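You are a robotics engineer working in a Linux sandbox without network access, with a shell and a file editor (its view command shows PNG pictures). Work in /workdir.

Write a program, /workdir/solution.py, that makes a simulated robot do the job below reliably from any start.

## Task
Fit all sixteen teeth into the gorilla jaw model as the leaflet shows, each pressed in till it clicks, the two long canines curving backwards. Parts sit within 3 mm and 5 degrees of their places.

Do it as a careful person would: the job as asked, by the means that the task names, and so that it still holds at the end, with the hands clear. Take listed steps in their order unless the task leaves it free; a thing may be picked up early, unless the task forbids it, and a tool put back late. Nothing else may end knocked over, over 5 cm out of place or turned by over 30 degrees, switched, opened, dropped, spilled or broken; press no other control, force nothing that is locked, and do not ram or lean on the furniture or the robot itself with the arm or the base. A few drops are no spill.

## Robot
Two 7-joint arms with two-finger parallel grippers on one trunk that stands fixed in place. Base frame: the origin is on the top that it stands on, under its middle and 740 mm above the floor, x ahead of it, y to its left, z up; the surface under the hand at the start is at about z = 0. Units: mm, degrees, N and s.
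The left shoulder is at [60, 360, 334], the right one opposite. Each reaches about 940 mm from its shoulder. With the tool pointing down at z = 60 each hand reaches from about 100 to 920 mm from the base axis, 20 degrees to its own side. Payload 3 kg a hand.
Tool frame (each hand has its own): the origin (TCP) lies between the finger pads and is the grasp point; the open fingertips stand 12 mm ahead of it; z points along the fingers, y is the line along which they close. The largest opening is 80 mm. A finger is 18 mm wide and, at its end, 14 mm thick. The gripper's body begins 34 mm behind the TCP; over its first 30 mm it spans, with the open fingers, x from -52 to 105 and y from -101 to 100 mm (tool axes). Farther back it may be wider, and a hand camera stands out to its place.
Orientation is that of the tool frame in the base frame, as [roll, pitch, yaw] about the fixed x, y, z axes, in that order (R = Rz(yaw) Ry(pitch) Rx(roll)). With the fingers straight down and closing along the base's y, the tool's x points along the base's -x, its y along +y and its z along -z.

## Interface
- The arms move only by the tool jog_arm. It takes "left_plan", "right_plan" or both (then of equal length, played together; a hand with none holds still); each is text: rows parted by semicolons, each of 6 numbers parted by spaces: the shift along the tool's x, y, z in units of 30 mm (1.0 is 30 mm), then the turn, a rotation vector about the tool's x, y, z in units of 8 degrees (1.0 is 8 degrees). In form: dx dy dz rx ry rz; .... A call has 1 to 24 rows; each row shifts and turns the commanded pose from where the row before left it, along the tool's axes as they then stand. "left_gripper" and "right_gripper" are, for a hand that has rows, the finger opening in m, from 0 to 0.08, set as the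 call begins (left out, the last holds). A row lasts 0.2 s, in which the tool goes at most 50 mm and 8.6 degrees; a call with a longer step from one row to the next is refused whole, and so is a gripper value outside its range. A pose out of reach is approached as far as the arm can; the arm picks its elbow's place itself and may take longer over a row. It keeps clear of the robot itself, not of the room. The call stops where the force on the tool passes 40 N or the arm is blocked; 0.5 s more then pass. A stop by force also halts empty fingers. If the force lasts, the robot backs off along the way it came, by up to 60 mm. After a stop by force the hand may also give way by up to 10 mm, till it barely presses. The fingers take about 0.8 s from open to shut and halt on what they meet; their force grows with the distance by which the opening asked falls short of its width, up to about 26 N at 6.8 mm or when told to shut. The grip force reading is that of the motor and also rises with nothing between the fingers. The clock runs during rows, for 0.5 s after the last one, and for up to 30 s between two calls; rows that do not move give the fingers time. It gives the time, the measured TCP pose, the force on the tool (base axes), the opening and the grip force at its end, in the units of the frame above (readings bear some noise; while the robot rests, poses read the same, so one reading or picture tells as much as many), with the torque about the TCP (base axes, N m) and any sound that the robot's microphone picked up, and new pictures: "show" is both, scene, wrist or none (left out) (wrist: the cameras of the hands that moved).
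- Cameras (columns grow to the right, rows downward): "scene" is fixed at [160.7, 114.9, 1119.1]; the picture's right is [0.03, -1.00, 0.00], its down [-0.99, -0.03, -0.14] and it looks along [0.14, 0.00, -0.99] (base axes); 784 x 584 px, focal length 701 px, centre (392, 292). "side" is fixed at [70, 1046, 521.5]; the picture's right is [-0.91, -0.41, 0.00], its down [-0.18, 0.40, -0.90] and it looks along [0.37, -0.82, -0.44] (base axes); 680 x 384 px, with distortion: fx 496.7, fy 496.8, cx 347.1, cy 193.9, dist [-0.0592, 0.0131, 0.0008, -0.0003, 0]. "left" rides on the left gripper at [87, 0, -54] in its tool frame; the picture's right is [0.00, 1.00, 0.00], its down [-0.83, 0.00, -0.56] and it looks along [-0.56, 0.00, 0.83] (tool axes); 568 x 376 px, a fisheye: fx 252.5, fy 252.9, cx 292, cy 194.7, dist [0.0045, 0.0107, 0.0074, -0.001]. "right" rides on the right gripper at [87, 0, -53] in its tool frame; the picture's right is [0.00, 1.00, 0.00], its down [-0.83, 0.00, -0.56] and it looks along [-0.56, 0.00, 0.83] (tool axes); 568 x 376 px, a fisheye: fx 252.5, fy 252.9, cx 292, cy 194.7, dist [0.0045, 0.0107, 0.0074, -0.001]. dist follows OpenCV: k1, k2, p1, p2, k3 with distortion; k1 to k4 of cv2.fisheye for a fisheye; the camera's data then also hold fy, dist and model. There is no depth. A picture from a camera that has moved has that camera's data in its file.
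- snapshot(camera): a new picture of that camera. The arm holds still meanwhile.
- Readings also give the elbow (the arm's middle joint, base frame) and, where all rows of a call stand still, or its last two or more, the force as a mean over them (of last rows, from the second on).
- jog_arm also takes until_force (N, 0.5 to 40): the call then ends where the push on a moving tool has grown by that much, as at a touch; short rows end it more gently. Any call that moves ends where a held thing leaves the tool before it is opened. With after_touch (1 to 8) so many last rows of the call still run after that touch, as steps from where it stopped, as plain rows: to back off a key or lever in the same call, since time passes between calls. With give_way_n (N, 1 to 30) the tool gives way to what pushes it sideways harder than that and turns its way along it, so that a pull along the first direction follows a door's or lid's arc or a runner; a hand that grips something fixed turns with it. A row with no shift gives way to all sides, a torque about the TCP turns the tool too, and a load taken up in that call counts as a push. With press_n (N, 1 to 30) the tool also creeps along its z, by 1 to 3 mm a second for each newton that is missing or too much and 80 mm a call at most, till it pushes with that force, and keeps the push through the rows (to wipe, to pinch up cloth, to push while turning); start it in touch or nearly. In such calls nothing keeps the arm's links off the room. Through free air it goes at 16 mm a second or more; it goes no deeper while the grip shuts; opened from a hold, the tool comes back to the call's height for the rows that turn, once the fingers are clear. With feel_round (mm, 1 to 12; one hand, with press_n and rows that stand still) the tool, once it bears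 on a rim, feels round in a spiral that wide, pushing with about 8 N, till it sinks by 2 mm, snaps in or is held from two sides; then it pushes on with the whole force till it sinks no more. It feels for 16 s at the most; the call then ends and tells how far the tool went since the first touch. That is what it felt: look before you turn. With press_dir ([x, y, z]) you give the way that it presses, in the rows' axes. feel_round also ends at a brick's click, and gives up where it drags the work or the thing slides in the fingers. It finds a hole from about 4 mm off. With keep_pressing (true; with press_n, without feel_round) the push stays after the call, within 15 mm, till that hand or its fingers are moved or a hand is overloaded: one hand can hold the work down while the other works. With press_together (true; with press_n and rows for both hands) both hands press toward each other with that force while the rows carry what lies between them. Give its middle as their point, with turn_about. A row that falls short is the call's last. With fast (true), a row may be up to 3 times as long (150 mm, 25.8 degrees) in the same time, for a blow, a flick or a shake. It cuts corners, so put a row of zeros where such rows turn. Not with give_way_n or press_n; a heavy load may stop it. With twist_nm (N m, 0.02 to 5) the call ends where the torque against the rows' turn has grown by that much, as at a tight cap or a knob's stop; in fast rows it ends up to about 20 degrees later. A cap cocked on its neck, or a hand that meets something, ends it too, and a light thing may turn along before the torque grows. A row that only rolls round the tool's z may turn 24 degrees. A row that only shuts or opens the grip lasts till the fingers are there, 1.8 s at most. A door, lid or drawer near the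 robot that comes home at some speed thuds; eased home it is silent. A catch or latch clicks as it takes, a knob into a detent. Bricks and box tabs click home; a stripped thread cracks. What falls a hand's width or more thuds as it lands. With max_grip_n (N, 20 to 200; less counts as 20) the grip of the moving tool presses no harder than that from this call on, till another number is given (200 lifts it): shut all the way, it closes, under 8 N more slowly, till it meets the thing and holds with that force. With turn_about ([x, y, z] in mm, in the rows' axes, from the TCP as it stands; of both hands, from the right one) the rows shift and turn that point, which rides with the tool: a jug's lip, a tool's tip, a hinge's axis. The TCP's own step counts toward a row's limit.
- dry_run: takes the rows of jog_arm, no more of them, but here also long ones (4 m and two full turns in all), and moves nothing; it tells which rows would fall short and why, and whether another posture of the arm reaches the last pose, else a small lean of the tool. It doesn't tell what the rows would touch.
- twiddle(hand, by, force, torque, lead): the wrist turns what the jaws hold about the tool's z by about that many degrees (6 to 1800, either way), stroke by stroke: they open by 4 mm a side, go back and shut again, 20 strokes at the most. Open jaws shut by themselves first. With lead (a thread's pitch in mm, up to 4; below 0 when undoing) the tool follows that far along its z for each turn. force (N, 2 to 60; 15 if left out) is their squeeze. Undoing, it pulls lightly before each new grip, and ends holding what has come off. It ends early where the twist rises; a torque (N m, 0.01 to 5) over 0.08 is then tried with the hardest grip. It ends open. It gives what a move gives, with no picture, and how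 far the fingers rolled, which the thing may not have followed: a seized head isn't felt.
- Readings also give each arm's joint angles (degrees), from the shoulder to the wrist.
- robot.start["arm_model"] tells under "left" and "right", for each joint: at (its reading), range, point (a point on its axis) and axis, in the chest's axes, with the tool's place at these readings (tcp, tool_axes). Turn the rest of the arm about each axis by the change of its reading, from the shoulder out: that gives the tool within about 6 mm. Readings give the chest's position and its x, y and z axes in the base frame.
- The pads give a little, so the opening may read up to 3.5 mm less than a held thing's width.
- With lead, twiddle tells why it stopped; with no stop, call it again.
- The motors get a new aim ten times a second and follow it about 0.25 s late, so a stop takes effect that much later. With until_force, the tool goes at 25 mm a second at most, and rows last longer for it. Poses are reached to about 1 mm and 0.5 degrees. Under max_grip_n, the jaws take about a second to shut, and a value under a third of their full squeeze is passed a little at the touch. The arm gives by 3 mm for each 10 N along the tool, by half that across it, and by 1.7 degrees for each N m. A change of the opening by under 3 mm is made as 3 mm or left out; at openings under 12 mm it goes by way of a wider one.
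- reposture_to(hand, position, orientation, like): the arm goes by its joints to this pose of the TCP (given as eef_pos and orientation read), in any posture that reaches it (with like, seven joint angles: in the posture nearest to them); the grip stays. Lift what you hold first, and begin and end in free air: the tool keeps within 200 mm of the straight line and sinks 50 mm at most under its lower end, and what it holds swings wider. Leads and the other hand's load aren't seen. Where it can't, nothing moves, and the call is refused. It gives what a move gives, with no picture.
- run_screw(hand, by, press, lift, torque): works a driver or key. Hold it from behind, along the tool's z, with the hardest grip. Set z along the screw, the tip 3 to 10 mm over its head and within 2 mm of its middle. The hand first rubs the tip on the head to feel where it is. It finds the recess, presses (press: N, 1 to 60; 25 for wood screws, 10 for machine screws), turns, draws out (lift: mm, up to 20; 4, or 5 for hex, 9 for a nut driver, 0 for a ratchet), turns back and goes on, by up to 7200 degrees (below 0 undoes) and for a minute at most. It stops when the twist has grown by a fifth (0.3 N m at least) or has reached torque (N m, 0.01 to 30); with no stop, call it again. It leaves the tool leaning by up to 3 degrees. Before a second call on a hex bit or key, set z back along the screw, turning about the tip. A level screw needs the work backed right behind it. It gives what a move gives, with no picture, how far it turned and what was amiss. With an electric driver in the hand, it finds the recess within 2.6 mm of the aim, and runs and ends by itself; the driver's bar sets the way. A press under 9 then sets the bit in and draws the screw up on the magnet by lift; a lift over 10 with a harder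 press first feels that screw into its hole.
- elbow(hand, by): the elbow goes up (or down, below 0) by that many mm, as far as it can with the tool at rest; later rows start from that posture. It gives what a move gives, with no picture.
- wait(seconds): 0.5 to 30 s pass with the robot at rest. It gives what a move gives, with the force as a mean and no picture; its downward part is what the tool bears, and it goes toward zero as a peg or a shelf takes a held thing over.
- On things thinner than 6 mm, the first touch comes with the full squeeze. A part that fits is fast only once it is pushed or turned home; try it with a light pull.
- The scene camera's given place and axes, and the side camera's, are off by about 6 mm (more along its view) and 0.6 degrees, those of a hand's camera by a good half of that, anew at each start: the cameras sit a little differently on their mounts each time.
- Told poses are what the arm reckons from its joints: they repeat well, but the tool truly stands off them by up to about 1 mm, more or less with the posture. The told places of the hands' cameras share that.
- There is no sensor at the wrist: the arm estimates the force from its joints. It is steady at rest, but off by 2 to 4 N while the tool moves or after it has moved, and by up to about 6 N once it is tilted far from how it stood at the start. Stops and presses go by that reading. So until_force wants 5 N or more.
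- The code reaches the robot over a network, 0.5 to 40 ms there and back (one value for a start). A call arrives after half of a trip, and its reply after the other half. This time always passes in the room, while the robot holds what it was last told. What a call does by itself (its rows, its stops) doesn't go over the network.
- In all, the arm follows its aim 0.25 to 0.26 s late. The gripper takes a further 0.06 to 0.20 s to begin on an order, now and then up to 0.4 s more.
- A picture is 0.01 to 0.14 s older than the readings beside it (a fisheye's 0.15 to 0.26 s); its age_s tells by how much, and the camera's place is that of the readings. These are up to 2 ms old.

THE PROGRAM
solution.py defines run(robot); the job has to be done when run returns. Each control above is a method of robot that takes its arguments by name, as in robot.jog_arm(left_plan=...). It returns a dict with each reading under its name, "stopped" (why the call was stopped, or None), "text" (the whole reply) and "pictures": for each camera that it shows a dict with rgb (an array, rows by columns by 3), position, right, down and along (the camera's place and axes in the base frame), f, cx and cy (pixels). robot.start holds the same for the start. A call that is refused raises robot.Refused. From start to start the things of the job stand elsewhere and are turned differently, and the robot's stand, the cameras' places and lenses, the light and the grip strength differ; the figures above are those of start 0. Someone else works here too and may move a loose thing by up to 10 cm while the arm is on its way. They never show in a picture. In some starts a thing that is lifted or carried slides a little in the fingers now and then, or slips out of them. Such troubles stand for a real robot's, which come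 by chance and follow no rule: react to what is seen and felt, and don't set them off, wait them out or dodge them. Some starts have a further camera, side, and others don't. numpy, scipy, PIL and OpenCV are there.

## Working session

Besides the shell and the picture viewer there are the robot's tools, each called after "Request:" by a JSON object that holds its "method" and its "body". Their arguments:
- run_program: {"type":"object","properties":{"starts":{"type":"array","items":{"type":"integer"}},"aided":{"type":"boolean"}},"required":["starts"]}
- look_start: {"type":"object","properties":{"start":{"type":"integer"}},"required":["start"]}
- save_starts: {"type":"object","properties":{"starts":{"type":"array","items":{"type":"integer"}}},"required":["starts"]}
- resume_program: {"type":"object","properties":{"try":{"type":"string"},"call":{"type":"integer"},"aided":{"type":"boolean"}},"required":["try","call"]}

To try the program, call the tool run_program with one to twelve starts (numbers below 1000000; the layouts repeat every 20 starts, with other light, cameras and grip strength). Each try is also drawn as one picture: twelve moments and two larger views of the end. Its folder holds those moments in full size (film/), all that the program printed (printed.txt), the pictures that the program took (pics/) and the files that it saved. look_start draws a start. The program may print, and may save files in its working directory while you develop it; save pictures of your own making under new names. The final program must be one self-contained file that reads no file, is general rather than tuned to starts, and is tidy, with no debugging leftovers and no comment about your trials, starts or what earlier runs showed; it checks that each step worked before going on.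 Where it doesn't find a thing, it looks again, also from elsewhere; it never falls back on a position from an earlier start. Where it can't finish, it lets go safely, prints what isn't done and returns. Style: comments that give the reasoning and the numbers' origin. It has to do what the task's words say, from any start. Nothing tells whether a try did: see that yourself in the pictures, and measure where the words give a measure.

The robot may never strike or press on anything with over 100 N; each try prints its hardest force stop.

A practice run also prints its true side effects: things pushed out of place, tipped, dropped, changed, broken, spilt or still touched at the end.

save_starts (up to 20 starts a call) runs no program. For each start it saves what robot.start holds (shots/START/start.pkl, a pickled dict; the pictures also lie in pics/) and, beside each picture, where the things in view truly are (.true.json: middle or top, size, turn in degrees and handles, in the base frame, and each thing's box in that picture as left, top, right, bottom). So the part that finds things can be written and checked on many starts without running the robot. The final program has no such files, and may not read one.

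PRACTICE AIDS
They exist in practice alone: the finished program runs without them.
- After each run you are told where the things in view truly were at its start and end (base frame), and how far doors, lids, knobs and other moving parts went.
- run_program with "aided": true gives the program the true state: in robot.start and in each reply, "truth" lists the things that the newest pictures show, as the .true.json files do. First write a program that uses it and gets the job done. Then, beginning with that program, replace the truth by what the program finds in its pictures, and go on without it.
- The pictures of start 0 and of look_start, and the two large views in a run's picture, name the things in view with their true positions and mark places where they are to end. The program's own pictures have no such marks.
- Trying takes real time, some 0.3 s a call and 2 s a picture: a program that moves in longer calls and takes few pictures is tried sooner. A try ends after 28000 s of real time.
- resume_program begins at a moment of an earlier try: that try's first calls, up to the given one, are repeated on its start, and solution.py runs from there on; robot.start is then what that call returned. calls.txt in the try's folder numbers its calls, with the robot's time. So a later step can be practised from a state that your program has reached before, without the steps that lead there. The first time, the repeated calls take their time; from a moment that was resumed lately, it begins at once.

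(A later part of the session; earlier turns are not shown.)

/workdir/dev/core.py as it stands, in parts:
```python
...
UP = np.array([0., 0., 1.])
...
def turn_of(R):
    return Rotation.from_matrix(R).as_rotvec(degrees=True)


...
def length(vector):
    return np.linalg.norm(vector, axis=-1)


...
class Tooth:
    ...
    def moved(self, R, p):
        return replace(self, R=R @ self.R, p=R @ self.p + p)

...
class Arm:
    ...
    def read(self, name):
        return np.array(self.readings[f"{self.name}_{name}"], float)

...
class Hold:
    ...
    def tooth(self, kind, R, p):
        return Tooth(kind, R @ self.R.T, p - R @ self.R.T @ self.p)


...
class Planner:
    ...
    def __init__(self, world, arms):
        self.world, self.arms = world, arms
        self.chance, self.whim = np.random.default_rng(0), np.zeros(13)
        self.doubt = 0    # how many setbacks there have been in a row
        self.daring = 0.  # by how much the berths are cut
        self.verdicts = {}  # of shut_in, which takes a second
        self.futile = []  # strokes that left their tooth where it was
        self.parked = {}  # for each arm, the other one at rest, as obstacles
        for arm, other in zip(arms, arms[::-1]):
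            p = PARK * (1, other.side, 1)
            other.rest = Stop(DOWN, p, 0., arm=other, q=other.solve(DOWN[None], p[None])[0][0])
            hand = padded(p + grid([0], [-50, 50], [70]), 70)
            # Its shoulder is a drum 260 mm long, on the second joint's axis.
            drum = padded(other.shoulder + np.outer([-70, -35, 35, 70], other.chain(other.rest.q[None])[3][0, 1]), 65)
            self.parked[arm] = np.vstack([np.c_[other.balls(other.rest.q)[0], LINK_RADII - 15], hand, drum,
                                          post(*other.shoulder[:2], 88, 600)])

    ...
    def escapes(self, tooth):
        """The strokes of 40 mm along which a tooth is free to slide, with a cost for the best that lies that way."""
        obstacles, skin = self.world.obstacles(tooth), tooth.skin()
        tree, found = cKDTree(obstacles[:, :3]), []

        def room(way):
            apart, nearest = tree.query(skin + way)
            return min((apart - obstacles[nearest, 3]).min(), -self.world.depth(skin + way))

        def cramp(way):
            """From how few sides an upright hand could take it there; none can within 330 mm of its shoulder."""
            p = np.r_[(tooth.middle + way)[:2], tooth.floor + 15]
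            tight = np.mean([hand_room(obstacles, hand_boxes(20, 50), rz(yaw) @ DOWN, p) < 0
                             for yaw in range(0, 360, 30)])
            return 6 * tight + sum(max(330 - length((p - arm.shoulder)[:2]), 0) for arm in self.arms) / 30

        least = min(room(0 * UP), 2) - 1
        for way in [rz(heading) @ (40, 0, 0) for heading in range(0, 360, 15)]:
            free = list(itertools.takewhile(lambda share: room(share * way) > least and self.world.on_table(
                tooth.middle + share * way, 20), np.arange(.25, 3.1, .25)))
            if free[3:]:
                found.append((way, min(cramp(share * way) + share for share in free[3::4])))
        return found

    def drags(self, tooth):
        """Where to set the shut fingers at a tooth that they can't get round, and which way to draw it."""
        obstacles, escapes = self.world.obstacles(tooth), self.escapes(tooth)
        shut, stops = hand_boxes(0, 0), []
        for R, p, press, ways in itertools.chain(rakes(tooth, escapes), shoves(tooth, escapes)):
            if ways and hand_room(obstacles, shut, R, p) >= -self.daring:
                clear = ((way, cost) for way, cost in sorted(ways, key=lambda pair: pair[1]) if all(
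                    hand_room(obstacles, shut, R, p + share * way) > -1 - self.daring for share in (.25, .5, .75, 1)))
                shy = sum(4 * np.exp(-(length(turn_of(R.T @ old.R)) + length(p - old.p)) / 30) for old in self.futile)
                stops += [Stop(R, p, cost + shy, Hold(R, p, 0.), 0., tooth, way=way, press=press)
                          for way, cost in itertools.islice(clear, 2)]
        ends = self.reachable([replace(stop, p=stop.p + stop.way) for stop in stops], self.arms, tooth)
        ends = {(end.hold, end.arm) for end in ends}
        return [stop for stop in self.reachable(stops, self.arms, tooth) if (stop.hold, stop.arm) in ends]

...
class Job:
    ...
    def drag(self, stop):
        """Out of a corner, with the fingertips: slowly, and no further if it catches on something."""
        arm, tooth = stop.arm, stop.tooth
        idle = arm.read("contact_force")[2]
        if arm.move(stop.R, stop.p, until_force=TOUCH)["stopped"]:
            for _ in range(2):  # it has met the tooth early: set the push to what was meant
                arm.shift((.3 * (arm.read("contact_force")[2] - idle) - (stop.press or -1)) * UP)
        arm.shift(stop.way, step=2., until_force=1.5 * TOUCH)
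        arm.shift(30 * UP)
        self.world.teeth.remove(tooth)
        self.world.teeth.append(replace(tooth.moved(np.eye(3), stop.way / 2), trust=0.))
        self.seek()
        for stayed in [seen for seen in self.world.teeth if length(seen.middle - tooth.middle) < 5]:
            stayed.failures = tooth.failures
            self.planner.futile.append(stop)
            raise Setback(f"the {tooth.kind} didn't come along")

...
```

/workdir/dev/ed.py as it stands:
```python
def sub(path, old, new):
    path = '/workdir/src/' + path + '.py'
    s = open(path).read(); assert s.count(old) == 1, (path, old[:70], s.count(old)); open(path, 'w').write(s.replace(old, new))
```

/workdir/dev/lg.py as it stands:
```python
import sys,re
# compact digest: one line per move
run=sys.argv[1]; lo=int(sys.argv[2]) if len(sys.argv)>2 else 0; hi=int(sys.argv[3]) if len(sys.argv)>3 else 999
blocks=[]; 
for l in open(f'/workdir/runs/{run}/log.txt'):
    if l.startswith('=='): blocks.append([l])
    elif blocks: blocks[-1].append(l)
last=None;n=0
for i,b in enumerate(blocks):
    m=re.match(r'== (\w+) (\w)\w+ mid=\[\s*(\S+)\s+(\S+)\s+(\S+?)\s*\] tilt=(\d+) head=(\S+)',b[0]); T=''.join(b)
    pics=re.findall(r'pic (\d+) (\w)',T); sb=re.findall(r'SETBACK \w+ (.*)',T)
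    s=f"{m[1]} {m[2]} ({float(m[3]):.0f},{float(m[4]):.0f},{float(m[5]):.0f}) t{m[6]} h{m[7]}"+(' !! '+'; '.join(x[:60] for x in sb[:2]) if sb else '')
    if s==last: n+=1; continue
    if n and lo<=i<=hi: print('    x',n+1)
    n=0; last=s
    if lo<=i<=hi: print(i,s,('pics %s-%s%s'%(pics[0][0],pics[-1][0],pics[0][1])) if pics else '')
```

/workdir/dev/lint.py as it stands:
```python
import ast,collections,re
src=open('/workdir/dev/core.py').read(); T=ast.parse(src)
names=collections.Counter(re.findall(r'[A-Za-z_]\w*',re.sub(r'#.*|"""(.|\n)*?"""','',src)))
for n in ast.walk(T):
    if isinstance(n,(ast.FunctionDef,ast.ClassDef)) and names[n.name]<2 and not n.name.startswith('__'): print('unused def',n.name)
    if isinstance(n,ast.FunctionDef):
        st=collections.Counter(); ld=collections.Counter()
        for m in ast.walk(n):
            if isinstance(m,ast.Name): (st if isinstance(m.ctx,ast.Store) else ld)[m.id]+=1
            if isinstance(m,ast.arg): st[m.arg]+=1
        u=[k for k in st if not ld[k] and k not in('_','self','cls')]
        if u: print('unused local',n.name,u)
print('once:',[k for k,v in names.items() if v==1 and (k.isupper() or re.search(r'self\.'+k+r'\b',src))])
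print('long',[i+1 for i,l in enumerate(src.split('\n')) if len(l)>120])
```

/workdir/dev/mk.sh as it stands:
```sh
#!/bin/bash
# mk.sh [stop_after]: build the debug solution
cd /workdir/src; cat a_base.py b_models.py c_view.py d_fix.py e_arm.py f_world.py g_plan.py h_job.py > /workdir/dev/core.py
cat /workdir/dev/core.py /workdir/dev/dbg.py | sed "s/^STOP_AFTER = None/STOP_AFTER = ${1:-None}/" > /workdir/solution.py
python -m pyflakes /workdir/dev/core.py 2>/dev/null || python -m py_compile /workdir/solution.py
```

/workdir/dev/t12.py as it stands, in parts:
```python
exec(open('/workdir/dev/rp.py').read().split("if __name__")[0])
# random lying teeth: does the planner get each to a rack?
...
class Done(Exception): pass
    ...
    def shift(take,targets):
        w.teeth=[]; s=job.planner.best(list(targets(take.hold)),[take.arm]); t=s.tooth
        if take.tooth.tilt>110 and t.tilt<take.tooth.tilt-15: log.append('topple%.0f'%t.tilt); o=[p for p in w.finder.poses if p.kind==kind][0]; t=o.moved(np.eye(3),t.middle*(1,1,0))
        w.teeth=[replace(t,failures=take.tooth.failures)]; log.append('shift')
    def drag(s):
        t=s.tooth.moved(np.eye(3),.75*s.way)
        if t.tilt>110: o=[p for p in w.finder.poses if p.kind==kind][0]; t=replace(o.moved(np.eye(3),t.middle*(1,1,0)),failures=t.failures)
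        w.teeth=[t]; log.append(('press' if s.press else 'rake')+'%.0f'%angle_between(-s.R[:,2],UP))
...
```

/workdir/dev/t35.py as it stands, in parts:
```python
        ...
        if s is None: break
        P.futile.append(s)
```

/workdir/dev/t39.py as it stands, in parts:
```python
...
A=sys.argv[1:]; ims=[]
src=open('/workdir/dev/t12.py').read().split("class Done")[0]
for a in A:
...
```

View /workdir/v/o.png

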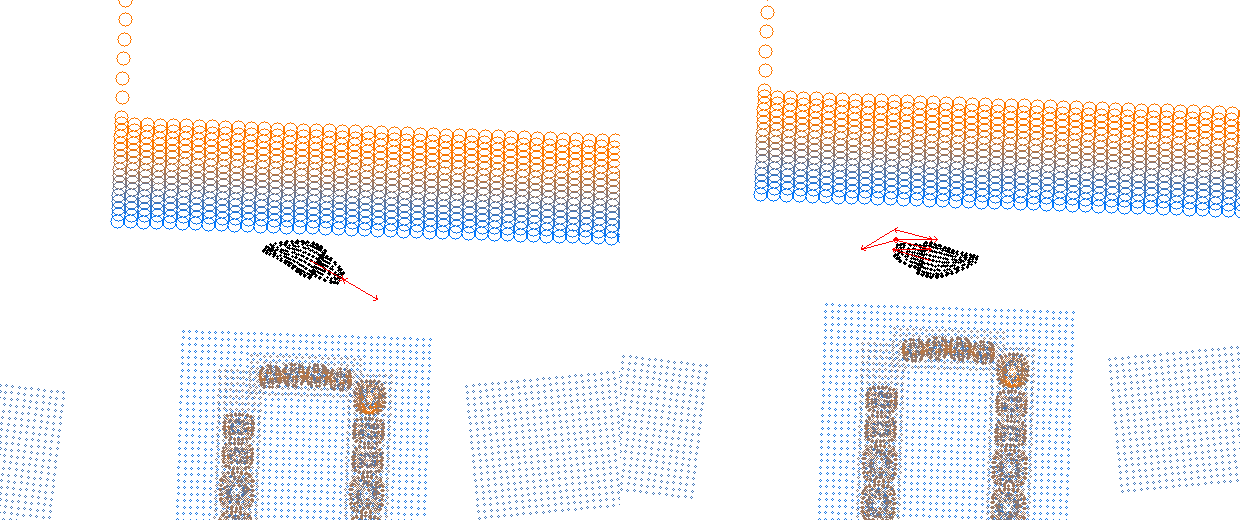

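```bash
cd /workdir && cat > /tmp/e.py <<'E'
import sys; sys.path.insert(0,'/workdir/dev')
from ed import sub
sub('g_plan', '''        self.futile = []  # strokes that left their tooth where it was
''', '''        self.strokes = []  # the stops from which teeth have been dragged
''')
sub('g_plan', '''                shy = sum(4 * np.exp(-(length(turn_of(R.T @ old.R)) + length(p - old.p)) / 30) for old in self.futile)
''', '''                # What has been tried from here before hasn't helped.
                shy = sum(4 * np.exp(-(length(turn_of(R.T @ old.R)) + length(p - old.p)) / 30) for old in self.strokes)
''')
sub('g_plan', '''            if free[3:]:
                found.append((way, min(cramp(share * way) + share for share in free[3::4])))
''', '''            if free[3:]:
                back = sum(5 * np.exp(-length(tooth.middle + way - old.tooth.middle) / 30) for old in self.strokes)
                found.append((way, back + min(cramp(share * way) + share for share in free[3::4])))
''')
sub('g_plan', '''        """The strokes of 40 mm along which a tooth is free to slide, with a cost for the best that lies that way."""
''', '''        """The strokes of 40 mm along which a tooth is free to slide, with a cost for the best that lies that way.

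        Going back to where it was dragged from costs more, or it would go to and fro in a narrow lane.
        """
''')
sub('h_job', '''        arm.shift(30 * UP)
        self.world.teeth.remove(tooth)
''', '''        arm.shift(30 * UP)
        self.planner.strokes.append(stop)
        self.world.teeth.remove(tooth)
''')
sub('h_job', '''            self.planner.futile.append(stop)
''', '')
for f in ('t35',):
    s=open(f'dev/{f}.py').read().replace('P.futile','P.strokes'); open(f'dev/{f}.py','w').write(s)
s=open('dev/t12.py').read().replace("        t=s.tooth.moved(np.eye(3),.75*s.way)\n","        job.planner.strokes.append(s); t=s.tooth.moved(np.eye(3),.75*s.way)\n",1); open('dev/t12.py','w').write(s)
E
python /tmp/e.py && bash dev/mk.sh && python dev/lint.py
export OMP_NUM_THREADS=1 OPENBLAS_NUM_THREADS=1
python dev/t12.py 1 1 39 & python dev/t12.py 1 1 85; wait; grep -h "rake\|press" /tmp/o1 /tmp/o2 | awk -F'[' '{print NF, $0}' | awk 'gsub(/rake|press/,"&")>2' | cut -c1-200
```

```text
once: ['INTER_LINEAR', 'MORPH_OPEN', 'DIST_L2', 'TM_CCORR']
long []
ok   85 start7 canine [477.  23.] t96 h-105 ['press0', 'press0', 'press0', 'rake0', 'shift', 'stand'] 45s
ok   39 start7 canine [497.   6.] t96 h60 ['press0', 'press0', 'press0', 'press0', 'shift', 'stand'] 47s
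4 FAIL 39 start7 canine [497.   6.] t96 h60 ['press0', 'press0', 'press0', 'press0', 'press0', 'press0', 'press0', 'press0', 'press0', 'press0', 'rake0', 'rake0'] [467. -46.] 170s
3 ok   53 start4 canine [314. 186.] t96 h-15 ['rake0', 'rake30', 'rake0', 'shift', 'stand'] 48s
4 FAIL 85 start7 canine [477.  23.] t96 h-105 ['press0', 'rake0', 'press0', 'rake0', 'press0', 'press0', 'rake0', 'rake0', 'press0', 'rake0', 'press0', 'press0'] [500.  16.] 167s
```

Request:
{"method": "run_program", "body": {"starts": [64,83,106,93,96,70,72,55], "aided": false}}

```text
start 64: the program ran to its end; ended at 1608 s after 886 calls; force stops 0; side effects: none; picture: runs/036_start64/film.png
truly, at the start (base frame, mm): gorilla jaw model middle [359.0, 65.0, 47.0], turned 100.0 degrees; molar tooth middle [519.0, 314.0, 11.0], turned -60.0 degrees; incisor tooth middle [360.0, 239.0, 7.0], turned 144.0 degrees; canine tooth middle [358.0, 500.0, 11.0], turned -115.0 degrees; premolar tooth middle [420.0, 216.0, 10.0], turned 171.0 degrees; molar tooth middle [302.0, 456.0, 11.0], turned -170.0 degrees; incisor tooth middle [457.0, 361.0, 9.0], turned 39.0 degrees; molar tooth middle [301.0, 324.0, 12.0], turned -48.0 degrees; premolar tooth middle [524.0, 252.0, 10.0], turned 83.0 degrees; molar tooth middle [492.0, -319.0, 11.0], turned -7.0 degrees; premolar tooth middle [326.0, -275.0, 10.0], turned -105.0 degrees; incisor tooth middle [460.0, -193.0, 7.0], turned 88.0 degrees; molar tooth middle [299.0, -97.0, 11.0], turned 84.0 degrees; premolar tooth middle [479.0, -112.0, 10.0], turned 27.0 degrees; canine tooth middle [235.0, -194.0, 11.0], turned 130.0 degrees; molar tooth middle [231.0, -136.0, 11.0], turned 114.0 degrees
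truly, at the end (base frame, mm): gorilla jaw model middle [359.0, 65.0, 47.0], turned 100.0 degrees; molar tooth middle [346.0, 13.0, 52.0], turned -81.0 degrees; incisor tooth middle [455.0, 91.0, 55.0], turned -80.0 degrees; canine tooth middle [434.0, 128.0, 63.0], turned 102.0 degrees; premolar tooth middle [386.0, 121.0, 53.0], turned -81.0 degrees; molar tooth middle [360.0, 116.0, 52.0], turned 99.0 degrees; incisor tooth middle [459.0, 55.0, 55.0], turned -81.0 degrees; molar tooth middle [330.0, 111.0, 52.0], turned -81.0 degrees; premolar tooth middle [403.0, 22.0, 53.0], turned -81.0 degrees; molar tooth middle [316.0, 7.0, 52.0], turned -80.0 degrees; premolar tooth middle [425.0, 26.0, 53.0], turned 98.0 degrees; incisor tooth middle [450.0, 108.0, 55.0], turned 100.0 degrees; molar tooth middle [300.0, 106.0, 52.0], turned 100.0 degrees; premolar tooth middle [408.0, 124.0, 53.0], turned 100.0 degrees; canine tooth middle [450.0, 31.0, 63.0], turned 102.0 degrees; molar tooth middle [376.0, 18.0, 52.0], turned -80.0 degrees
Beginning anew: from close by, there is no room to take the incisor.
All sixteen teeth have clicked home.
calls 886 pics 98 fitted 16 cpu 237 MB 344

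start 83: the program ran to its end; ended at 1874 s after 993 calls; force stops 0; side effects: none; picture: runs/036_start83/film.png
truly, at the start (base frame, mm): gorilla jaw model middle [379.0, 145.0, 47.0], turned -82.0 degrees; molar tooth middle [310.0, 297.0, 11.0], turned -34.0 degrees; incisor tooth middle [457.0, 533.0, 7.0], turned -95.0 degrees; canine tooth middle [344.0, 437.0, 11.0], turned 120.0 degrees; premolar tooth middle [482.0, 348.0, 10.0], turned -171.0 degrees; molar tooth middle [518.0, 401.0, 12.0], turned 10.0 degrees; incisor tooth middle [323.0, 383.0, 7.0], turned -75.0 degrees; molar tooth middle [486.0, 428.0, 12.0], turned -88.0 degrees; premolar tooth middle [435.0, 520.0, 10.0], turned 30.0 degrees; molar tooth middle [381.0, -253.0, 11.0], turned -152.0 degrees; premolar tooth middle [528.0, 0.0, 10.0], turned 74.0 degrees; incisor tooth middle [478.0, -198.0, 7.0], turned 106.0 degrees; molar tooth middle [477.0, -32.0, 11.0], turned -171.0 degrees; premolar tooth middle [328.0, -275.0, 10.0], turned 96.0 degrees; canine tooth middle [304.0, -166.0, 11.0], turned -50.0 degrees; molar tooth middle [490.0, -96.0, 11.0], turned -82.0 degrees
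truly, at the end (base frame, mm): gorilla jaw model middle [380.0, 146.0, 47.0], turned -82.0 degrees; molar tooth middle [408.0, 99.0, 52.0], turned -83.0 degrees; incisor tooth middle [288.0, 105.0, 55.0], turned -82.0 degrees; canine tooth middle [290.0, 182.0, 63.0], turned -84.0 degrees; premolar tooth middle [330.0, 88.0, 53.0], turned -83.0 degrees; molar tooth middle [424.0, 203.0, 52.0], turned -82.0 degrees; incisor tooth middle [280.0, 158.0, 55.0], turned -81.0 degrees; molar tooth middle [378.0, 95.0, 52.0], turned -81.0 degrees; premolar tooth middle [315.0, 187.0, 53.0], turned -84.0 degrees; molar tooth middle [394.0, 198.0, 52.0], turned -82.0 degrees; premolar tooth middle [338.0, 190.0, 53.0], turned -82.0 degrees; incisor tooth middle [283.0, 123.0, 55.0], turned 99.0 degrees; molar tooth middle [438.0, 104.0, 52.0], turned 98.0 degrees; premolar tooth middle [352.0, 91.0, 53.0], turned 97.0 degrees; canine tooth middle [304.0, 85.0, 63.0], turned -84.0 degrees; molar tooth middle [364.0, 194.0, 52.0], turned -82.0 degrees
Beginning anew: from close by, there is no room to take the incisor.
Beginning anew: the tooth slipped out.
Beginning anew: from close by, there is no room to take the incisor.
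Beginning anew: the canine didn't come along.
All sixteen teeth have clicked home.
calls 993 pics 108 fitted 16 cpu 347 MB 346

start 106: the program ran to its end; ended at 1978 s after 1019 calls; force stops 1, the hardest at 40 N; side effects: none; picture: runs/036_start106/film.png
truly, at the start (base frame, mm): gorilla jaw model middle [423.0, 90.0, 47.0], turned -90.0 degrees; molar tooth middle [322.0, 315.0, 11.0], turned 43.0 degrees; incisor tooth middle [377.0, -47.0, 7.0], turned -26.0 degrees; canine tooth middle [267.0, 525.0, 11.0], turned 93.0 degrees; premolar tooth middle [388.0, 218.0, 10.0], turned -44.0 degrees; molar tooth middle [304.0, 404.0, 12.0], turned -139.0 degrees; incisor tooth middle [495.0, 299.0, 9.0], turned 34.0 degrees; molar tooth middle [418.0, 500.0, 12.0], turned 44.0 degrees; premolar tooth middle [290.0, 229.0, 10.0], turned 119.0 degrees; molar tooth middle [481.0, -198.0, 12.0], turned 155.0 degrees; premolar tooth middle [472.0, -285.0, 10.0], turned -121.0 degrees; incisor tooth middle [529.0, -51.0, 7.0], turned 1.0 degrees; molar tooth middle [535.0, -145.0, 11.0], turned 58.0 degrees; premolar tooth middle [527.0, -220.0, 10.0], turned -4.0 degrees; canine tooth middle [495.0, -27.0, 11.0], turned 59.0 degrees; molar tooth middle [322.0, -158.0, 11.0], turned 83.0 degrees
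truly, at the end (base frame, mm): gorilla jaw model middle [423.0, 90.0, 47.0], turned -90.0 degrees; molar tooth middle [444.0, 40.0, 52.0], turned 90.0 degrees; incisor tooth middle [324.0, 81.0, 55.0], turned -90.0 degrees; canine tooth middle [339.0, 139.0, 63.0], turned -93.0 degrees; premolar tooth middle [365.0, 140.0, 53.0], turned -90.0 degrees; molar tooth middle [414.0, 140.0, 52.0], turned 90.0 degrees; incisor tooth middle [324.0, 99.0, 55.0], turned -88.0 degrees; molar tooth middle [414.0, 40.0, 52.0], turned 90.0 degrees; premolar tooth middle [387.0, 140.0, 53.0], turned 90.0 degrees; molar tooth middle [475.0, 40.0, 52.0], turned 90.0 degrees; premolar tooth middle [365.0, 40.0, 53.0], turned 90.0 degrees; incisor tooth middle [326.0, 117.0, 55.0], turned 90.0 degrees; molar tooth middle [475.0, 140.0, 52.0], turned 89.0 degrees; premolar tooth middle [387.0, 40.0, 53.0], turned -90.0 degrees; canine tooth middle [339.0, 41.0, 63.0], turned -91.0 degrees; molar tooth middle [444.0, 140.0, 52.0], turned 89.0 degrees
Beginning anew: the right arm didn't get to its aim.
Beginning anew: the right arm didn't get to its aim.
Beginning anew: the right arm didn't get to its aim.
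Beginning anew: the canine isn't where it was.
Beginning anew: the canine isn't where it was.
Beginning anew: the incisor isn't where it was.
All sixteen teeth have clicked home.
calls 1019 pics 116 fitted 16 cpu 437 MB 346

start 93: the program ran to its end; ended at 1836 s after 984 calls; force stops 0; side effects: none; picture: runs/036_start93/film.png
truly, at the start (base frame, mm): gorilla jaw model middle [386.0, -10.0, 47.0], turned -90.0 degrees; molar tooth middle [260.0, 323.0, 11.0], turned -140.0 degrees; incisor tooth middle [466.0, 100.0, 7.0], turned 59.0 degrees; canine tooth middle [351.0, 374.0, 11.0], turned 5.0 degrees; premolar tooth middle [237.0, 152.0, 10.0], turned 23.0 degrees; molar tooth middle [342.0, 105.0, 12.0], turned -147.0 degrees; incisor tooth middle [218.0, 246.0, 9.0], turned -64.0 degrees; molar tooth middle [440.0, 336.0, 12.0], turned -121.0 degrees; premolar tooth middle [484.0, 175.0, 10.0], turned 23.0 degrees; molar tooth middle [320.0, -132.0, 11.0], turned 64.0 degrees; premolar tooth middle [473.0, -399.0, 10.0], turned -43.0 degrees; incisor tooth middle [427.0, -144.0, 7.0], turned 21.0 degrees; molar tooth middle [247.0, -328.0, 11.0], turned 11.0 degrees; premolar tooth middle [430.0, -256.0, 10.0], turned 162.0 degrees; canine tooth middle [327.0, -452.0, 11.0], turned -171.0 degrees; molar tooth middle [281.0, -228.0, 11.0], turned 3.0 degrees
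truly, at the end (base frame, mm): gorilla jaw model middle [385.0, -10.0, 47.0], turned -90.0 degrees; molar tooth middle [437.0, 40.0, 52.0], turned -91.0 degrees; incisor tooth middle [286.0, -19.0, 55.0], turned -89.0 degrees; canine tooth middle [301.0, -59.0, 63.0], turned -91.0 degrees; premolar tooth middle [350.0, 40.0, 53.0], turned -90.0 degrees; molar tooth middle [376.0, -60.0, 52.0], turned 90.0 degrees; incisor tooth middle [286.0, -1.0, 55.0], turned -90.0 degrees; molar tooth middle [407.0, -60.0, 52.0], turned 91.0 degrees; premolar tooth middle [327.0, -60.0, 53.0], turned -91.0 degrees; molar tooth middle [437.0, -60.0, 52.0], turned 90.0 degrees; premolar tooth middle [327.0, 40.0, 53.0], turned -90.0 degrees; incisor tooth middle [288.0, -37.0, 55.0], turned 89.0 degrees; molar tooth middle [376.0, 40.0, 52.0], turned -90.0 degrees; premolar tooth middle [350.0, -60.0, 53.0], turned -88.0 degrees; canine tooth middle [301.0, 39.0, 63.0], turned -90.0 degrees; molar tooth middle [407.0, 40.0, 52.0], turned -90.0 degrees
Beginning anew: from close by, there is no room to take the incisor.
All sixteen teeth have clicked home.
calls 984 pics 104 fitted 16 cpu 309 MB 350

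start 96: the program ran to its end; ended at 2102 s after 1102 calls; force stops 0; side effects: none; picture: runs/036_start96/film.png
truly, at the start (base frame, mm): gorilla jaw model middle [354.0, -12.0, 47.0], turned 91.0 degrees; molar tooth middle [449.0, 361.0, 11.0], turned -143.0 degrees; incisor tooth middle [496.0, 250.0, 7.0], turned 134.0 degrees; canine tooth middle [248.0, 351.0, 11.0], turned -147.0 degrees; premolar tooth middle [509.0, 284.0, 10.0], turned -42.0 degrees; molar tooth middle [451.0, 112.0, 12.0], turned -42.0 degrees; incisor tooth middle [180.0, 348.0, 9.0], turned -23.0 degrees; molar tooth middle [276.0, 158.0, 12.0], turned -137.0 degrees; premolar tooth middle [481.0, 174.0, 10.0], turned -95.0 degrees; molar tooth middle [335.0, -321.0, 11.0], turned 112.0 degrees; premolar tooth middle [535.0, -183.0, 10.0], turned 55.0 degrees; incisor tooth middle [472.0, -169.0, 7.0], turned -96.0 degrees; molar tooth middle [435.0, -413.0, 11.0], turned 96.0 degrees; premolar tooth middle [295.0, -371.0, 10.0], turned -27.0 degrees; canine tooth middle [291.0, -275.0, 11.0], turned 138.0 degrees; molar tooth middle [301.0, -180.0, 11.0], turned 108.0 degrees
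truly, at the end (base frame, mm): gorilla jaw model middle [354.0, -12.0, 47.0], turned 91.0 degrees; molar tooth middle [334.0, -63.0, 52.0], turned -89.0 degrees; incisor tooth middle [453.0, -1.0, 55.0], turned -89.0 degrees; canine tooth middle [437.0, 39.0, 63.0], turned 88.0 degrees; premolar tooth middle [391.0, -62.0, 53.0], turned -89.0 degrees; molar tooth middle [365.0, -62.0, 52.0], turned -89.0 degrees; incisor tooth middle [452.0, -37.0, 55.0], turned 92.0 degrees; molar tooth middle [301.0, 36.0, 52.0], turned -89.0 degrees; premolar tooth middle [389.0, 38.0, 53.0], turned -89.0 degrees; molar tooth middle [304.0, -64.0, 52.0], turned -89.0 degrees; premolar tooth middle [414.0, -61.0, 53.0], turned -89.0 degrees; incisor tooth middle [451.0, 17.0, 55.0], turned 92.0 degrees; molar tooth middle [362.0, 38.0, 52.0], turned 91.0 degrees; premolar tooth middle [411.0, 39.0, 53.0], turned -89.0 degrees; canine tooth middle [439.0, -59.0, 63.0], turned 89.0 degrees; molar tooth middle [332.0, 37.0, 52.0], turned 91.0 degrees
Beginning anew: from close by, there is no room to take the incisor.
Beginning anew: the incisor isn't where it was.
Beginning anew: the incisor didn't come along.
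Beginning anew: the incisor didn't come along.
Beginning anew: from close by, there is no room to take the incisor.
Beginning anew: from close by, there is no room to take the incisor.
All sixteen teeth have clicked home.
calls 1100 pics 124 fitted 16 cpu 420 MB 353

start 70: the program ran to its end; ended at 1838 s after 991 calls; force stops 0; side effects: none; picture: runs/036_start70/film.png
truly, at the start (base frame, mm): gorilla jaw model middle [306.0, 91.0, 47.0], turned -88.0 degrees; molar tooth middle [283.0, 253.0, 11.0], turned 91.0 degrees; incisor tooth middle [360.0, 230.0, 9.0], turned 74.0 degrees; canine tooth middle [510.0, 161.0, 11.0], turned 72.0 degrees; premolar tooth middle [481.0, 478.0, 10.0], turned -143.0 degrees; molar tooth middle [331.0, 491.0, 12.0], turned 40.0 degrees; incisor tooth middle [556.0, 256.0, 9.0], turned 120.0 degrees; molar tooth middle [438.0, 353.0, 12.0], turned 55.0 degrees; premolar tooth middle [267.0, 415.0, 10.0], turned 14.0 degrees; molar tooth middle [486.0, -75.0, 11.0], turned 179.0 degrees; premolar tooth middle [488.0, -284.0, 10.0], turned -142.0 degrees; incisor tooth middle [315.0, -272.0, 7.0], turned -169.0 degrees; molar tooth middle [307.0, -185.0, 11.0], turned 68.0 degrees; premolar tooth middle [348.0, -52.0, 10.0], turned -150.0 degrees; canine tooth middle [547.0, -169.0, 11.0], turned -35.0 degrees; molar tooth middle [385.0, -302.0, 11.0], turned 13.0 degrees
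truly, at the end (base frame, mm): gorilla jaw model middle [306.0, 92.0, 47.0], turned -88.0 degrees; molar tooth middle [298.0, 41.0, 52.0], turned 91.0 degrees; incisor tooth middle [210.0, 62.0, 55.0], turned -88.0 degrees; canine tooth middle [221.0, 138.0, 63.0], turned -90.0 degrees; premolar tooth middle [269.0, 141.0, 53.0], turned -88.0 degrees; molar tooth middle [326.0, 142.0, 52.0], turned -89.0 degrees; incisor tooth middle [207.0, 98.0, 55.0], turned -88.0 degrees; molar tooth middle [329.0, 42.0, 52.0], turned 92.0 degrees; premolar tooth middle [249.0, 40.0, 53.0], turned -89.0 degrees; molar tooth middle [359.0, 43.0, 52.0], turned 92.0 degrees; premolar tooth middle [246.0, 140.0, 53.0], turned -89.0 degrees; incisor tooth middle [208.0, 115.0, 55.0], turned -89.0 degrees; molar tooth middle [356.0, 143.0, 52.0], turned -88.0 degrees; premolar tooth middle [272.0, 41.0, 53.0], turned -89.0 degrees; canine tooth middle [223.0, 40.0, 63.0], turned -89.0 degrees; molar tooth middle [295.0, 141.0, 52.0], turned -89.0 degrees
Beginning anew: from close by, there is no room to take the incisor.
Beginning anew: from close by, there is no room to take the premolar.
Beginning anew: from close by, there is no room to take the incisor.
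All sixteen teeth have clicked home.
calls 991 pics 105 fitted 16 cpu 288 MB 344

start 72: the program ran to its end; ended at 2027 s after 1095 calls; force stops 0; side effects: none; picture: runs/036_start72/film.png
truly, at the start (base frame, mm): gorilla jaw model middle [263.0, 69.0, 47.0], turned -91.0 degrees; molar tooth middle [457.0, 341.0, 11.0], turned 143.0 degrees; incisor tooth middle [438.0, 428.0, 9.0], turned -54.0 degrees; canine tooth middle [386.0, 211.0, 11.0], turned -6.0 degrees; premolar tooth middle [445.0, 480.0, 10.0], turned 38.0 degrees; molar tooth middle [252.0, 355.0, 12.0], turned 13.0 degrees; incisor tooth middle [269.0, 447.0, 9.0], turned 86.0 degrees; molar tooth middle [258.0, 315.0, 12.0], turned -152.0 degrees; premolar tooth middle [430.0, 220.0, 10.0], turned -21.0 degrees; molar tooth middle [251.0, -101.0, 11.0], turned -129.0 degrees; premolar tooth middle [316.0, -307.0, 10.0], turned -26.0 degrees; incisor tooth middle [472.0, -130.0, 7.0], turned -115.0 degrees; molar tooth middle [473.0, -182.0, 11.0], turned 111.0 degrees; premolar tooth middle [371.0, -265.0, 10.0], turned 45.0 degrees; canine tooth middle [399.0, -365.0, 11.0], turned -80.0 degrees; molar tooth middle [448.0, -58.0, 11.0], turned 86.0 degrees
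truly, at the end (base frame, mm): gorilla jaw model middle [263.0, 69.0, 47.0], turned -91.0 degrees; molar tooth middle [284.0, 19.0, 52.0], turned 89.0 degrees; incisor tooth middle [164.0, 62.0, 55.0], turned 90.0 degrees; canine tooth middle [178.0, 22.0, 63.0], turned -91.0 degrees; premolar tooth middle [228.0, 120.0, 53.0], turned -91.0 degrees; molar tooth middle [285.0, 119.0, 52.0], turned 89.0 degrees; incisor tooth middle [167.0, 98.0, 55.0], turned 89.0 degrees; molar tooth middle [255.0, 120.0, 52.0], turned 90.0 degrees; premolar tooth middle [206.0, 120.0, 53.0], turned -92.0 degrees; molar tooth middle [253.0, 20.0, 52.0], turned 89.0 degrees; premolar tooth middle [227.0, 20.0, 53.0], turned -90.0 degrees; incisor tooth middle [166.0, 44.0, 55.0], turned 88.0 degrees; molar tooth middle [316.0, 119.0, 52.0], turned -91.0 degrees; premolar tooth middle [204.0, 20.0, 53.0], turned -91.0 degrees; canine tooth middle [180.0, 120.0, 63.0], turned -91.0 degrees; molar tooth middle [314.0, 19.0, 52.0], turned 89.0 degrees
Beginning anew: from close by, there is no room to take the molar.
Beginning anew: the incisor isn't where it was.
Beginning anew: from close by, there is no room to take the incisor.
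Beginning anew: the incisor can't be brought anywhere as it is held.
Beginning anew: the incisor can't be brought anywhere as it is held.
All sixteen teeth have clicked home.
calls 1095 pics 112 fitted 16 cpu 333 MB 347

start 55: the program ran to its end; ended at 1823 s after 936 calls; force stops 3, the hardest at 40 N; side effects: none; picture: runs/036_start55/film.png
truly, at the start (base frame, mm): gorilla jaw model middle [335.0, 87.0, 47.0], turned -84.0 degrees; molar tooth middle [503.0, 374.0, 11.0], turned -140.0 degrees; incisor tooth middle [356.0, 429.0, 9.0], turned -179.0 degrees; canine tooth middle [209.0, 309.0, 11.0], turned 72.0 degrees; premolar tooth middle [532.0, 98.0, 10.0], turned 28.0 degrees; molar tooth middle [504.0, 297.0, 12.0], turned -158.0 degrees; incisor tooth middle [512.0, 429.0, 9.0], turned 86.0 degrees; molar tooth middle [517.0, 237.0, 12.0], turned 98.0 degrees; premolar tooth middle [279.0, 241.0, 10.0], turned -161.0 degrees; molar tooth middle [506.0, -160.0, 11.0], turned 18.0 degrees; premolar tooth middle [295.0, -157.0, 10.0], turned -141.0 degrees; incisor tooth middle [460.0, -317.0, 7.0], turned -125.0 degrees; molar tooth middle [521.0, -278.0, 11.0], turned -27.0 degrees; premolar tooth middle [525.0, -77.0, 10.0], turned -149.0 degrees; canine tooth middle [237.0, -68.0, 11.0], turned 159.0 degrees; molar tooth middle [465.0, -73.0, 11.0], turned -117.0 degrees
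truly, at the end (base frame, mm): gorilla jaw model middle [335.0, 87.0, 47.0], turned -84.0 degrees; molar tooth middle [392.0, 43.0, 52.0], turned 97.0 degrees; incisor tooth middle [236.0, 103.0, 55.0], turned -85.0 degrees; canine tooth middle [257.0, 29.0, 63.0], turned -85.0 degrees; premolar tooth middle [282.0, 31.0, 53.0], turned -84.0 degrees; molar tooth middle [331.0, 36.0, 52.0], turned 95.0 degrees; incisor tooth middle [235.0, 85.0, 55.0], turned -84.0 degrees; molar tooth middle [361.0, 40.0, 52.0], turned 95.0 degrees; premolar tooth middle [272.0, 131.0, 53.0], turned 96.0 degrees; molar tooth middle [381.0, 142.0, 52.0], turned -85.0 degrees; premolar tooth middle [294.0, 133.0, 53.0], turned 96.0 degrees; incisor tooth middle [237.0, 68.0, 55.0], turned 95.0 degrees; molar tooth middle [351.0, 139.0, 52.0], turned -85.0 degrees; premolar tooth middle [305.0, 34.0, 53.0], turned -83.0 degrees; canine tooth middle [246.0, 127.0, 63.0], turned -84.0 degrees; molar tooth middle [320.0, 136.0, 52.0], turned -84.0 degrees
Beginning anew: from close by, there is no room to take the premolar.
Beginning anew: the tooth slipped out.
Beginning anew: from close by, there is no room to take the incisor.
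Beginning anew: the left arm didn't get to its aim.
Beginning anew: the left arm didn't get to its aim.
Beginning anew: the left arm didn't get to its aim.
All sixteen teeth have clicked home.
calls 936 pics 110 fitted 16 cpu 406 MB 342
```

```bash
cd /workdir && for r in 64 83 106 93 96 70 72 55; do echo "== $r order: $(grep -A400 -h '^== fit' runs/036_start$r/log.txt | grep '^== fit' | awk '{printf substr($3,1,1)}')"; python dev/lg.py 036_start$r | grep -E "drag|!!|x [0-9]" | grep -v "no room" | cut -c1-150 | head -24; done; grep -h -B3 -A1 "limit at" runs/036_start55/log.txt runs/036_start106/log.txt | cut -c1-230; grep -h SHORT runs/036_start106/log.txt runs/036_start55/log.txt | cut -c1-330
```

```text
== 64 order: mmmmmmppppiiiicc
32 drag i (459,-194,7) t87 h-114 pics 78-79l
33 drag i (456,-231,8) t86 h-120 pics 80-81l
== 83 order: mmmmmmppppiiiicc
29 stand_up i (432,-286,7) t86 h-129 !! the tooth slipped out pics 71-72r
37 drag i (323,386,7) t85 h83 pics 84-85r
38 drag i (340,368,8) t86 h80 pics 86-87l
45 drag c (343,432,12) t97 h91 !! the canine didn't come along pics 99-100l
46 drag c (341,431,12) t96 h96 pics 101-102r
== 106 order: mmmmmmppppiiiicc
0 drag c (491,-30,12) t97 h31 pics 18-19l
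1 shift c (465,-34,12) t105 h28 !! the right arm didn't get to its aim pics 20-20r
    x 2
3 shift c (465,-34,12) t105 h27 !! the right arm didn't get to its aim pics 22-22r
18 drag c (465,-34,12) t105 h27 pics 50-51l
19 drag c (441,-37,12) t97 h21 pics 52-53r
20 drag c (477,-27,12) t105 h21 pics 54-55r
21 drag c (504,-20,12) t104 h31 pics 56-57l
41 drag c (503,-60,12) t98 h33 pics 92-95l
42 shift c (516,-82,12) t98 h56 !! the canine isn't where it was pics 96-97r
43 shift c (516,-82,12) t97 h56 !! the canine isn't where it was pics 98-99r
45 drag i (533,-66,8) t85 h-169 !! the incisor isn't where it was pics 101-101l
== 93 order: mmmmmmppppiiiicc
0 drag i (468,102,8) t86 h37 pics 18-19r
43 drag c (347,376,12) t95 h-24 pics 96-97l
== 96 order: mmmmmmppppiiiicc
32 shift i (494,251,7) t88 h156 !! the incisor isn't where it was pics 74-74l
38 drag i (180,345,8) t95 h-113 !! no arm can look there; the incisor didn't come along pics 84-89r
39 drag i (179,346,8) t93 h-136 !! the incisor didn't come along pics 90-91r
40 drag i (178,347,9) t93 h-136 !! no arm can look there pics 92-97r
42 drag i (181,338,7) t87 h-138 pics 99-100r
51 stand_up c (560,-270,12) t96 h-70 !! the tooth slipped out pics 114-115r
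52 drag c (484,-285,12) t102 h-110 pics 116-117l
== 70 order: mmmmmmppppiiiicc
0 drag m (283,247,14) t66 h-85 pics 18-19r
2 drag i (364,230,8) t91 h-18 pics 21-22r
3 drag i (389,217,8) t94 h-55 pics 23-24r
== 72 order: mmmmmmppppiiiiiicc
6 drag c (382,214,12) t97 h-34 pics 30-31r
7 drag c (409,187,12) t96 h-35 pics 32-33r
28 shift i (482,89,8) t87 h139 !! the incisor isn't where it was pics 70-70l
41 fit i (377,262,34) t0 h0 !! the incisor can't be brought anywhere as it is held pics 91-92r
42 fit i (378,261,34) t0 h-18 !! the incisor can't be brought anywhere as it is held pics 93-94r
== 55 order: mmmmmmppppiiiicc
21 shift p (535,94,10) t80 h-61 !! the tooth slipped out pics 61-64l
31 shift i (357,432,9) t95 h91 !! the left arm didn't get to its aim pics 83-83l
32 shift i (356,432,9) t95 h91 !! the left arm didn't get to its aim pics 84-84l
33 shift i (357,432,9) t94 h91 !! the left arm didn't get to its aim pics 85-85l
34 shift i (357,432,8) t95 h91 !! the left arm didn't get to its aim pics 86-86l
36 shift i (357,432,9) t95 h91 !! the left arm didn't get to its aim pics 88-88l
    x 3
39 drag i (357,432,9) t94 h91 pics 91-92r
== shift incisor mid=[356.3 432.    8.7] tilt=95 head=91 floor=0.0 trust=0.62 fail=3 t=1238 cpu=237 MB=304
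   [683] pic 84 left
  refresh Rack True [0.4 0.1 0. ] 0.01
   [686] jog_arm left p=[352.1 430.1  35.9] F=[-1.1 -0.2  1.1] gap=50.9 heard=None stop=stopped in row 2 (left hand): the force on the tool passed its limit at 40 N (the readings are from after the stop); the commanded pose is now
  SHORT 686 left aim [352.1 430.1  35.9] is [352.1 430.1  35.9] turn [0. 0. 0.] q [ 11.9  11.3 -22.6 163.  148.5  26.1  14.1] | time_s: 1270.4 left_eef_pos: [352.1, 430.1, 35.9] left_orientation: [-179.9, -30.1, -8.9] left_contact
--
== shift incisor mid=[356.7 431.7   8.6] tilt=95 head=91 floor=0.0 trust=0.62 fail=7 t=1352 cpu=309 MB=304
   [712] pic 88 left
  refresh Rack True [-0.   0.4  0.1] 0.00
   [715] jog_arm left p=[352.8 429.7  36.4] F=[-2.8 -0.5  0.5] gap=50.9 heard=None stop=stopped in row 2 (left hand): the force on the tool passed its limit at 40 N (the readings are from after the stop); the commanded pose is now
  SHORT 715 left aim [352.8 429.7  36.4] is [352.8 429.7  36.4] turn [0. 0. 0.] q [ -7.8  10.6  -5.1 162.2 150.7  23.9   8.5] | time_s: 1382.9 left_eef_pos: [352.8, 429.7, 36.4] left_orientation: [-179.9, -30.1, -8.9] left_contact
--
== shift incisor mid=[356.6 432.1   8.7] tilt=95 head=91 floor=0.0 trust=0.65 fail=8 t=1383 cpu=326 MB=304
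   [720] pic 89 left
  refresh Rack True [ 0.1  0.  -0.2] -0.04
   [723] jog_arm left p=[352.2 430.1  36.1] F=[-4.2 -0.6  0.5] gap=50.9 heard=None stop=stopped in row 2 (left hand): the force on the tool passed its limit at 40 N (the readings are from after the stop); the commanded pose is now
  SHORT 723 left aim [352.2 430.1  36.1] is [352.2 430.1  36.1] turn [0. 0. 0.] q [ -6.1  10.7  -6.7 162.3 150.5  24.2   9. ] | time_s: 1410.8 left_eef_pos: [352.2, 430.1, 36.1] left_orientation: [-179.9, -30.1, -8.9] left_contact
--
   [87] pic 21 right
  refresh Jaw True [ 0.6  0.7 -0.2] -0.02
  refresh Rack True [ 0.4  0.3 -0.3] 0.00
   [90] jog_arm right p=[457.2 -37.3  24.3] F=[ 0.3 -0.2 -0.6] gap=36.9 heard=None stop=stopped in row 2 (right hand): the force on the tool passed its limit at 40 N (the readings are from after the stop); the commanded pose is no
  SHORT 90 right aim [457.2 -37.3  24.3] is [457.2 -37.3  24.3] turn [0. 0. 0.] q [ 38.6  29.    0.4 132.7  -0.8  18.4  12.3] | time_s: 163.1 left_eef_pos: [379.5, 619.9, 330.1] left_orientation: [-180.0, 0.1, 179.8] left_contact_
  SHORT 83 right aim [457.6 -37.1  24.4] is [457.6 -37.1  24.4] turn [0. 0. 0.] q [ 39.2  29.1  -0.1 132.6   0.2  18.3  11.6] | time_s: 147.2 left_eef_pos: [379.5, 619.9, 330.1] left_orientation: [-180.0, 0.1, 179.8] left_contact_force: [0.6, 0.5, 0.1] left_moment: [-0.17, -0.02, 0.06] left_finger_gap: 0.0 left_gripper_force: 21
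  SHORT 90 right aim [457.2 -37.3  24.3] is [457.2 -37.3  24.3] turn [0. 0. 0.] q [ 38.6  29.    0.4 132.7  -0.8  18.4  12.3] | time_s: 163.1 left_eef_pos: [379.5, 619.9, 330.1] left_orientation: [-180.0, 0.1, 179.8] left_contact_force: [0.4, 0.6, 0.1] left_moment: [-0.19, -0.06, 0.06] left_finger_gap: 0.0 left_gripper_force: 21
  SHORT 97 right aim [458.  -36.9  24.2] is [458.  -36.9  24.2] turn [0. 0. 0.] q [ 39.4  29.1  -0.3 132.6   0.5  18.3  11.3] | time_s: 178.3 left_eef_pos: [379.5, 619.9, 330.1] left_orientation: [-180.0, 0.1, 179.8] left_contact_force: [0.7, 0.5, 0.1] left_moment: [-0.16, -0.06, 0.12] left_finger_gap: 0.0 left_gripper_force: 21
  SHORT 496 left aim [586.8 330.6 145.1] is [586.8 330.6 145.1] turn [0. 0. 0.] q [ 12.1  13.9  -9.  131.4   6.5  35.6  89.1] | time_s: 905.9 left_eef_pos: [586.8, 330.6, 145.1] left_orientation: [179.3, -1.6, -88.9] left_contact_force: [-1.6, -0.1, 2.4] left_moment: [-0.21, -0.14, -0.03] left_finger_gap: 0.0 left_gripper_force:
  SHORT 678 left aim [352.2 430.3  36. ] is [352.2 430.3  36. ] turn [0. 0. 0.] q [ 11.7  11.4 -22.5 162.9 149.   26.   14. ] | time_s: 1238.5 left_eef_pos: [352.2, 430.3, 36.0] left_orientation: [-179.9, -30.2, -8.6] left_contact_force: [-3.2, 0.3, 2.0] left_moment: [-0.37, -0.15, -0.02] left_finger_gap: 50.9 left_gripper_force
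  SHORT 686 left aim [352.1 430.1  35.9] is [352.1 430.1  35.9] turn [0. 0. 0.] q [ 11.9  11.3 -22.6 163.  148.5  26.1  14.1] | time_s: 1270.4 left_eef_pos: [352.1, 430.1, 35.9] left_orientation: [-179.9, -30.1, -8.9] left_contact_force: [-1.1, -0.2, 1.1] left_moment: [-0.28, 0.03, -0.01] left_finger_gap: 50.9 left_gripper_force
  SHORT 694 left aim [353.2 429.8  36.6] is [353.2 429.8  36.6] turn [0. 0. 0.] q [ 12.2  11.3 -22.8 162.9 148.7  25.9  14.1] | time_s: 1302.3 left_eef_pos: [353.2, 429.8, 36.6] left_orientation: [-179.8, -30.2, -9.0] left_contact_force: [-3.8, -0.1, 1.8] left_moment: [-0.22, -0.19, 0.02] left_finger_gap: 50.9 left_gripper_force
  SHORT 702 left aim [353.3 429.8  36.5] is [353.3 429.8  36.5] turn [0. 0. 0.] q [ 12.4  11.3 -23.  162.9 148.7  25.9  14.1] | time_s: 1330.9 left_eef_pos: [353.3, 429.8, 36.5] left_orientation: [-179.8, -30.1, -9.0] left_contact_force: [-2.5, -0.6, 1.1] left_moment: [-0.15, -0.08, 0.04] left_finger_gap: 50.9 left_gripper_force
  SHORT 715 left aim [352.8 429.7  36.4] is [352.8 429.7  36.4] turn [0. 0. 0.] q [ -7.8  10.6  -5.1 162.2 150.7  23.9   8.5] | time_s: 1382.9 left_eef_pos: [352.8, 429.7, 36.4] left_orientation: [-179.9, -30.1, -8.9] left_contact_force: [-2.8, -0.5, 0.5] left_moment: [-0.3, -0.14, 0.05] left_finger_gap: 50.9 left_gripper_force:
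  SHORT 723 left aim [352.2 430.1  36.1] is [352.2 430.1  36.1] turn [0. 0. 0.] q [ -6.1  10.7  -6.7 162.3 150.5  24.2   9. ] | time_s: 1410.8 left_eef_pos: [352.2, 430.1, 36.1] left_orientation: [-179.9, -30.1, -8.9] left_contact_force: [-4.2, -0.6, 0.5] left_moment: [-0.25, -0.29, 0.12] left_finger_gap: 50.9 left_gripper_force
  SHORT 731 left aim [351.9 429.9  35.9] is [351.9 429.9  35.9] turn [0. 0. 0.] q [ -8.7  10.7  -4.5 162.3 151.   24.1   8. ] | time_s: 1440.5 left_eef_pos: [351.9, 429.9, 35.9] left_orientation: [-179.8, -30.2, -9.0] left_contact_force: [-1.1, -1.6, 0.8] left_moment: [-0.15, 0.07, 0.18] left_finger_gap: 50.9 left_gripper_force:
```

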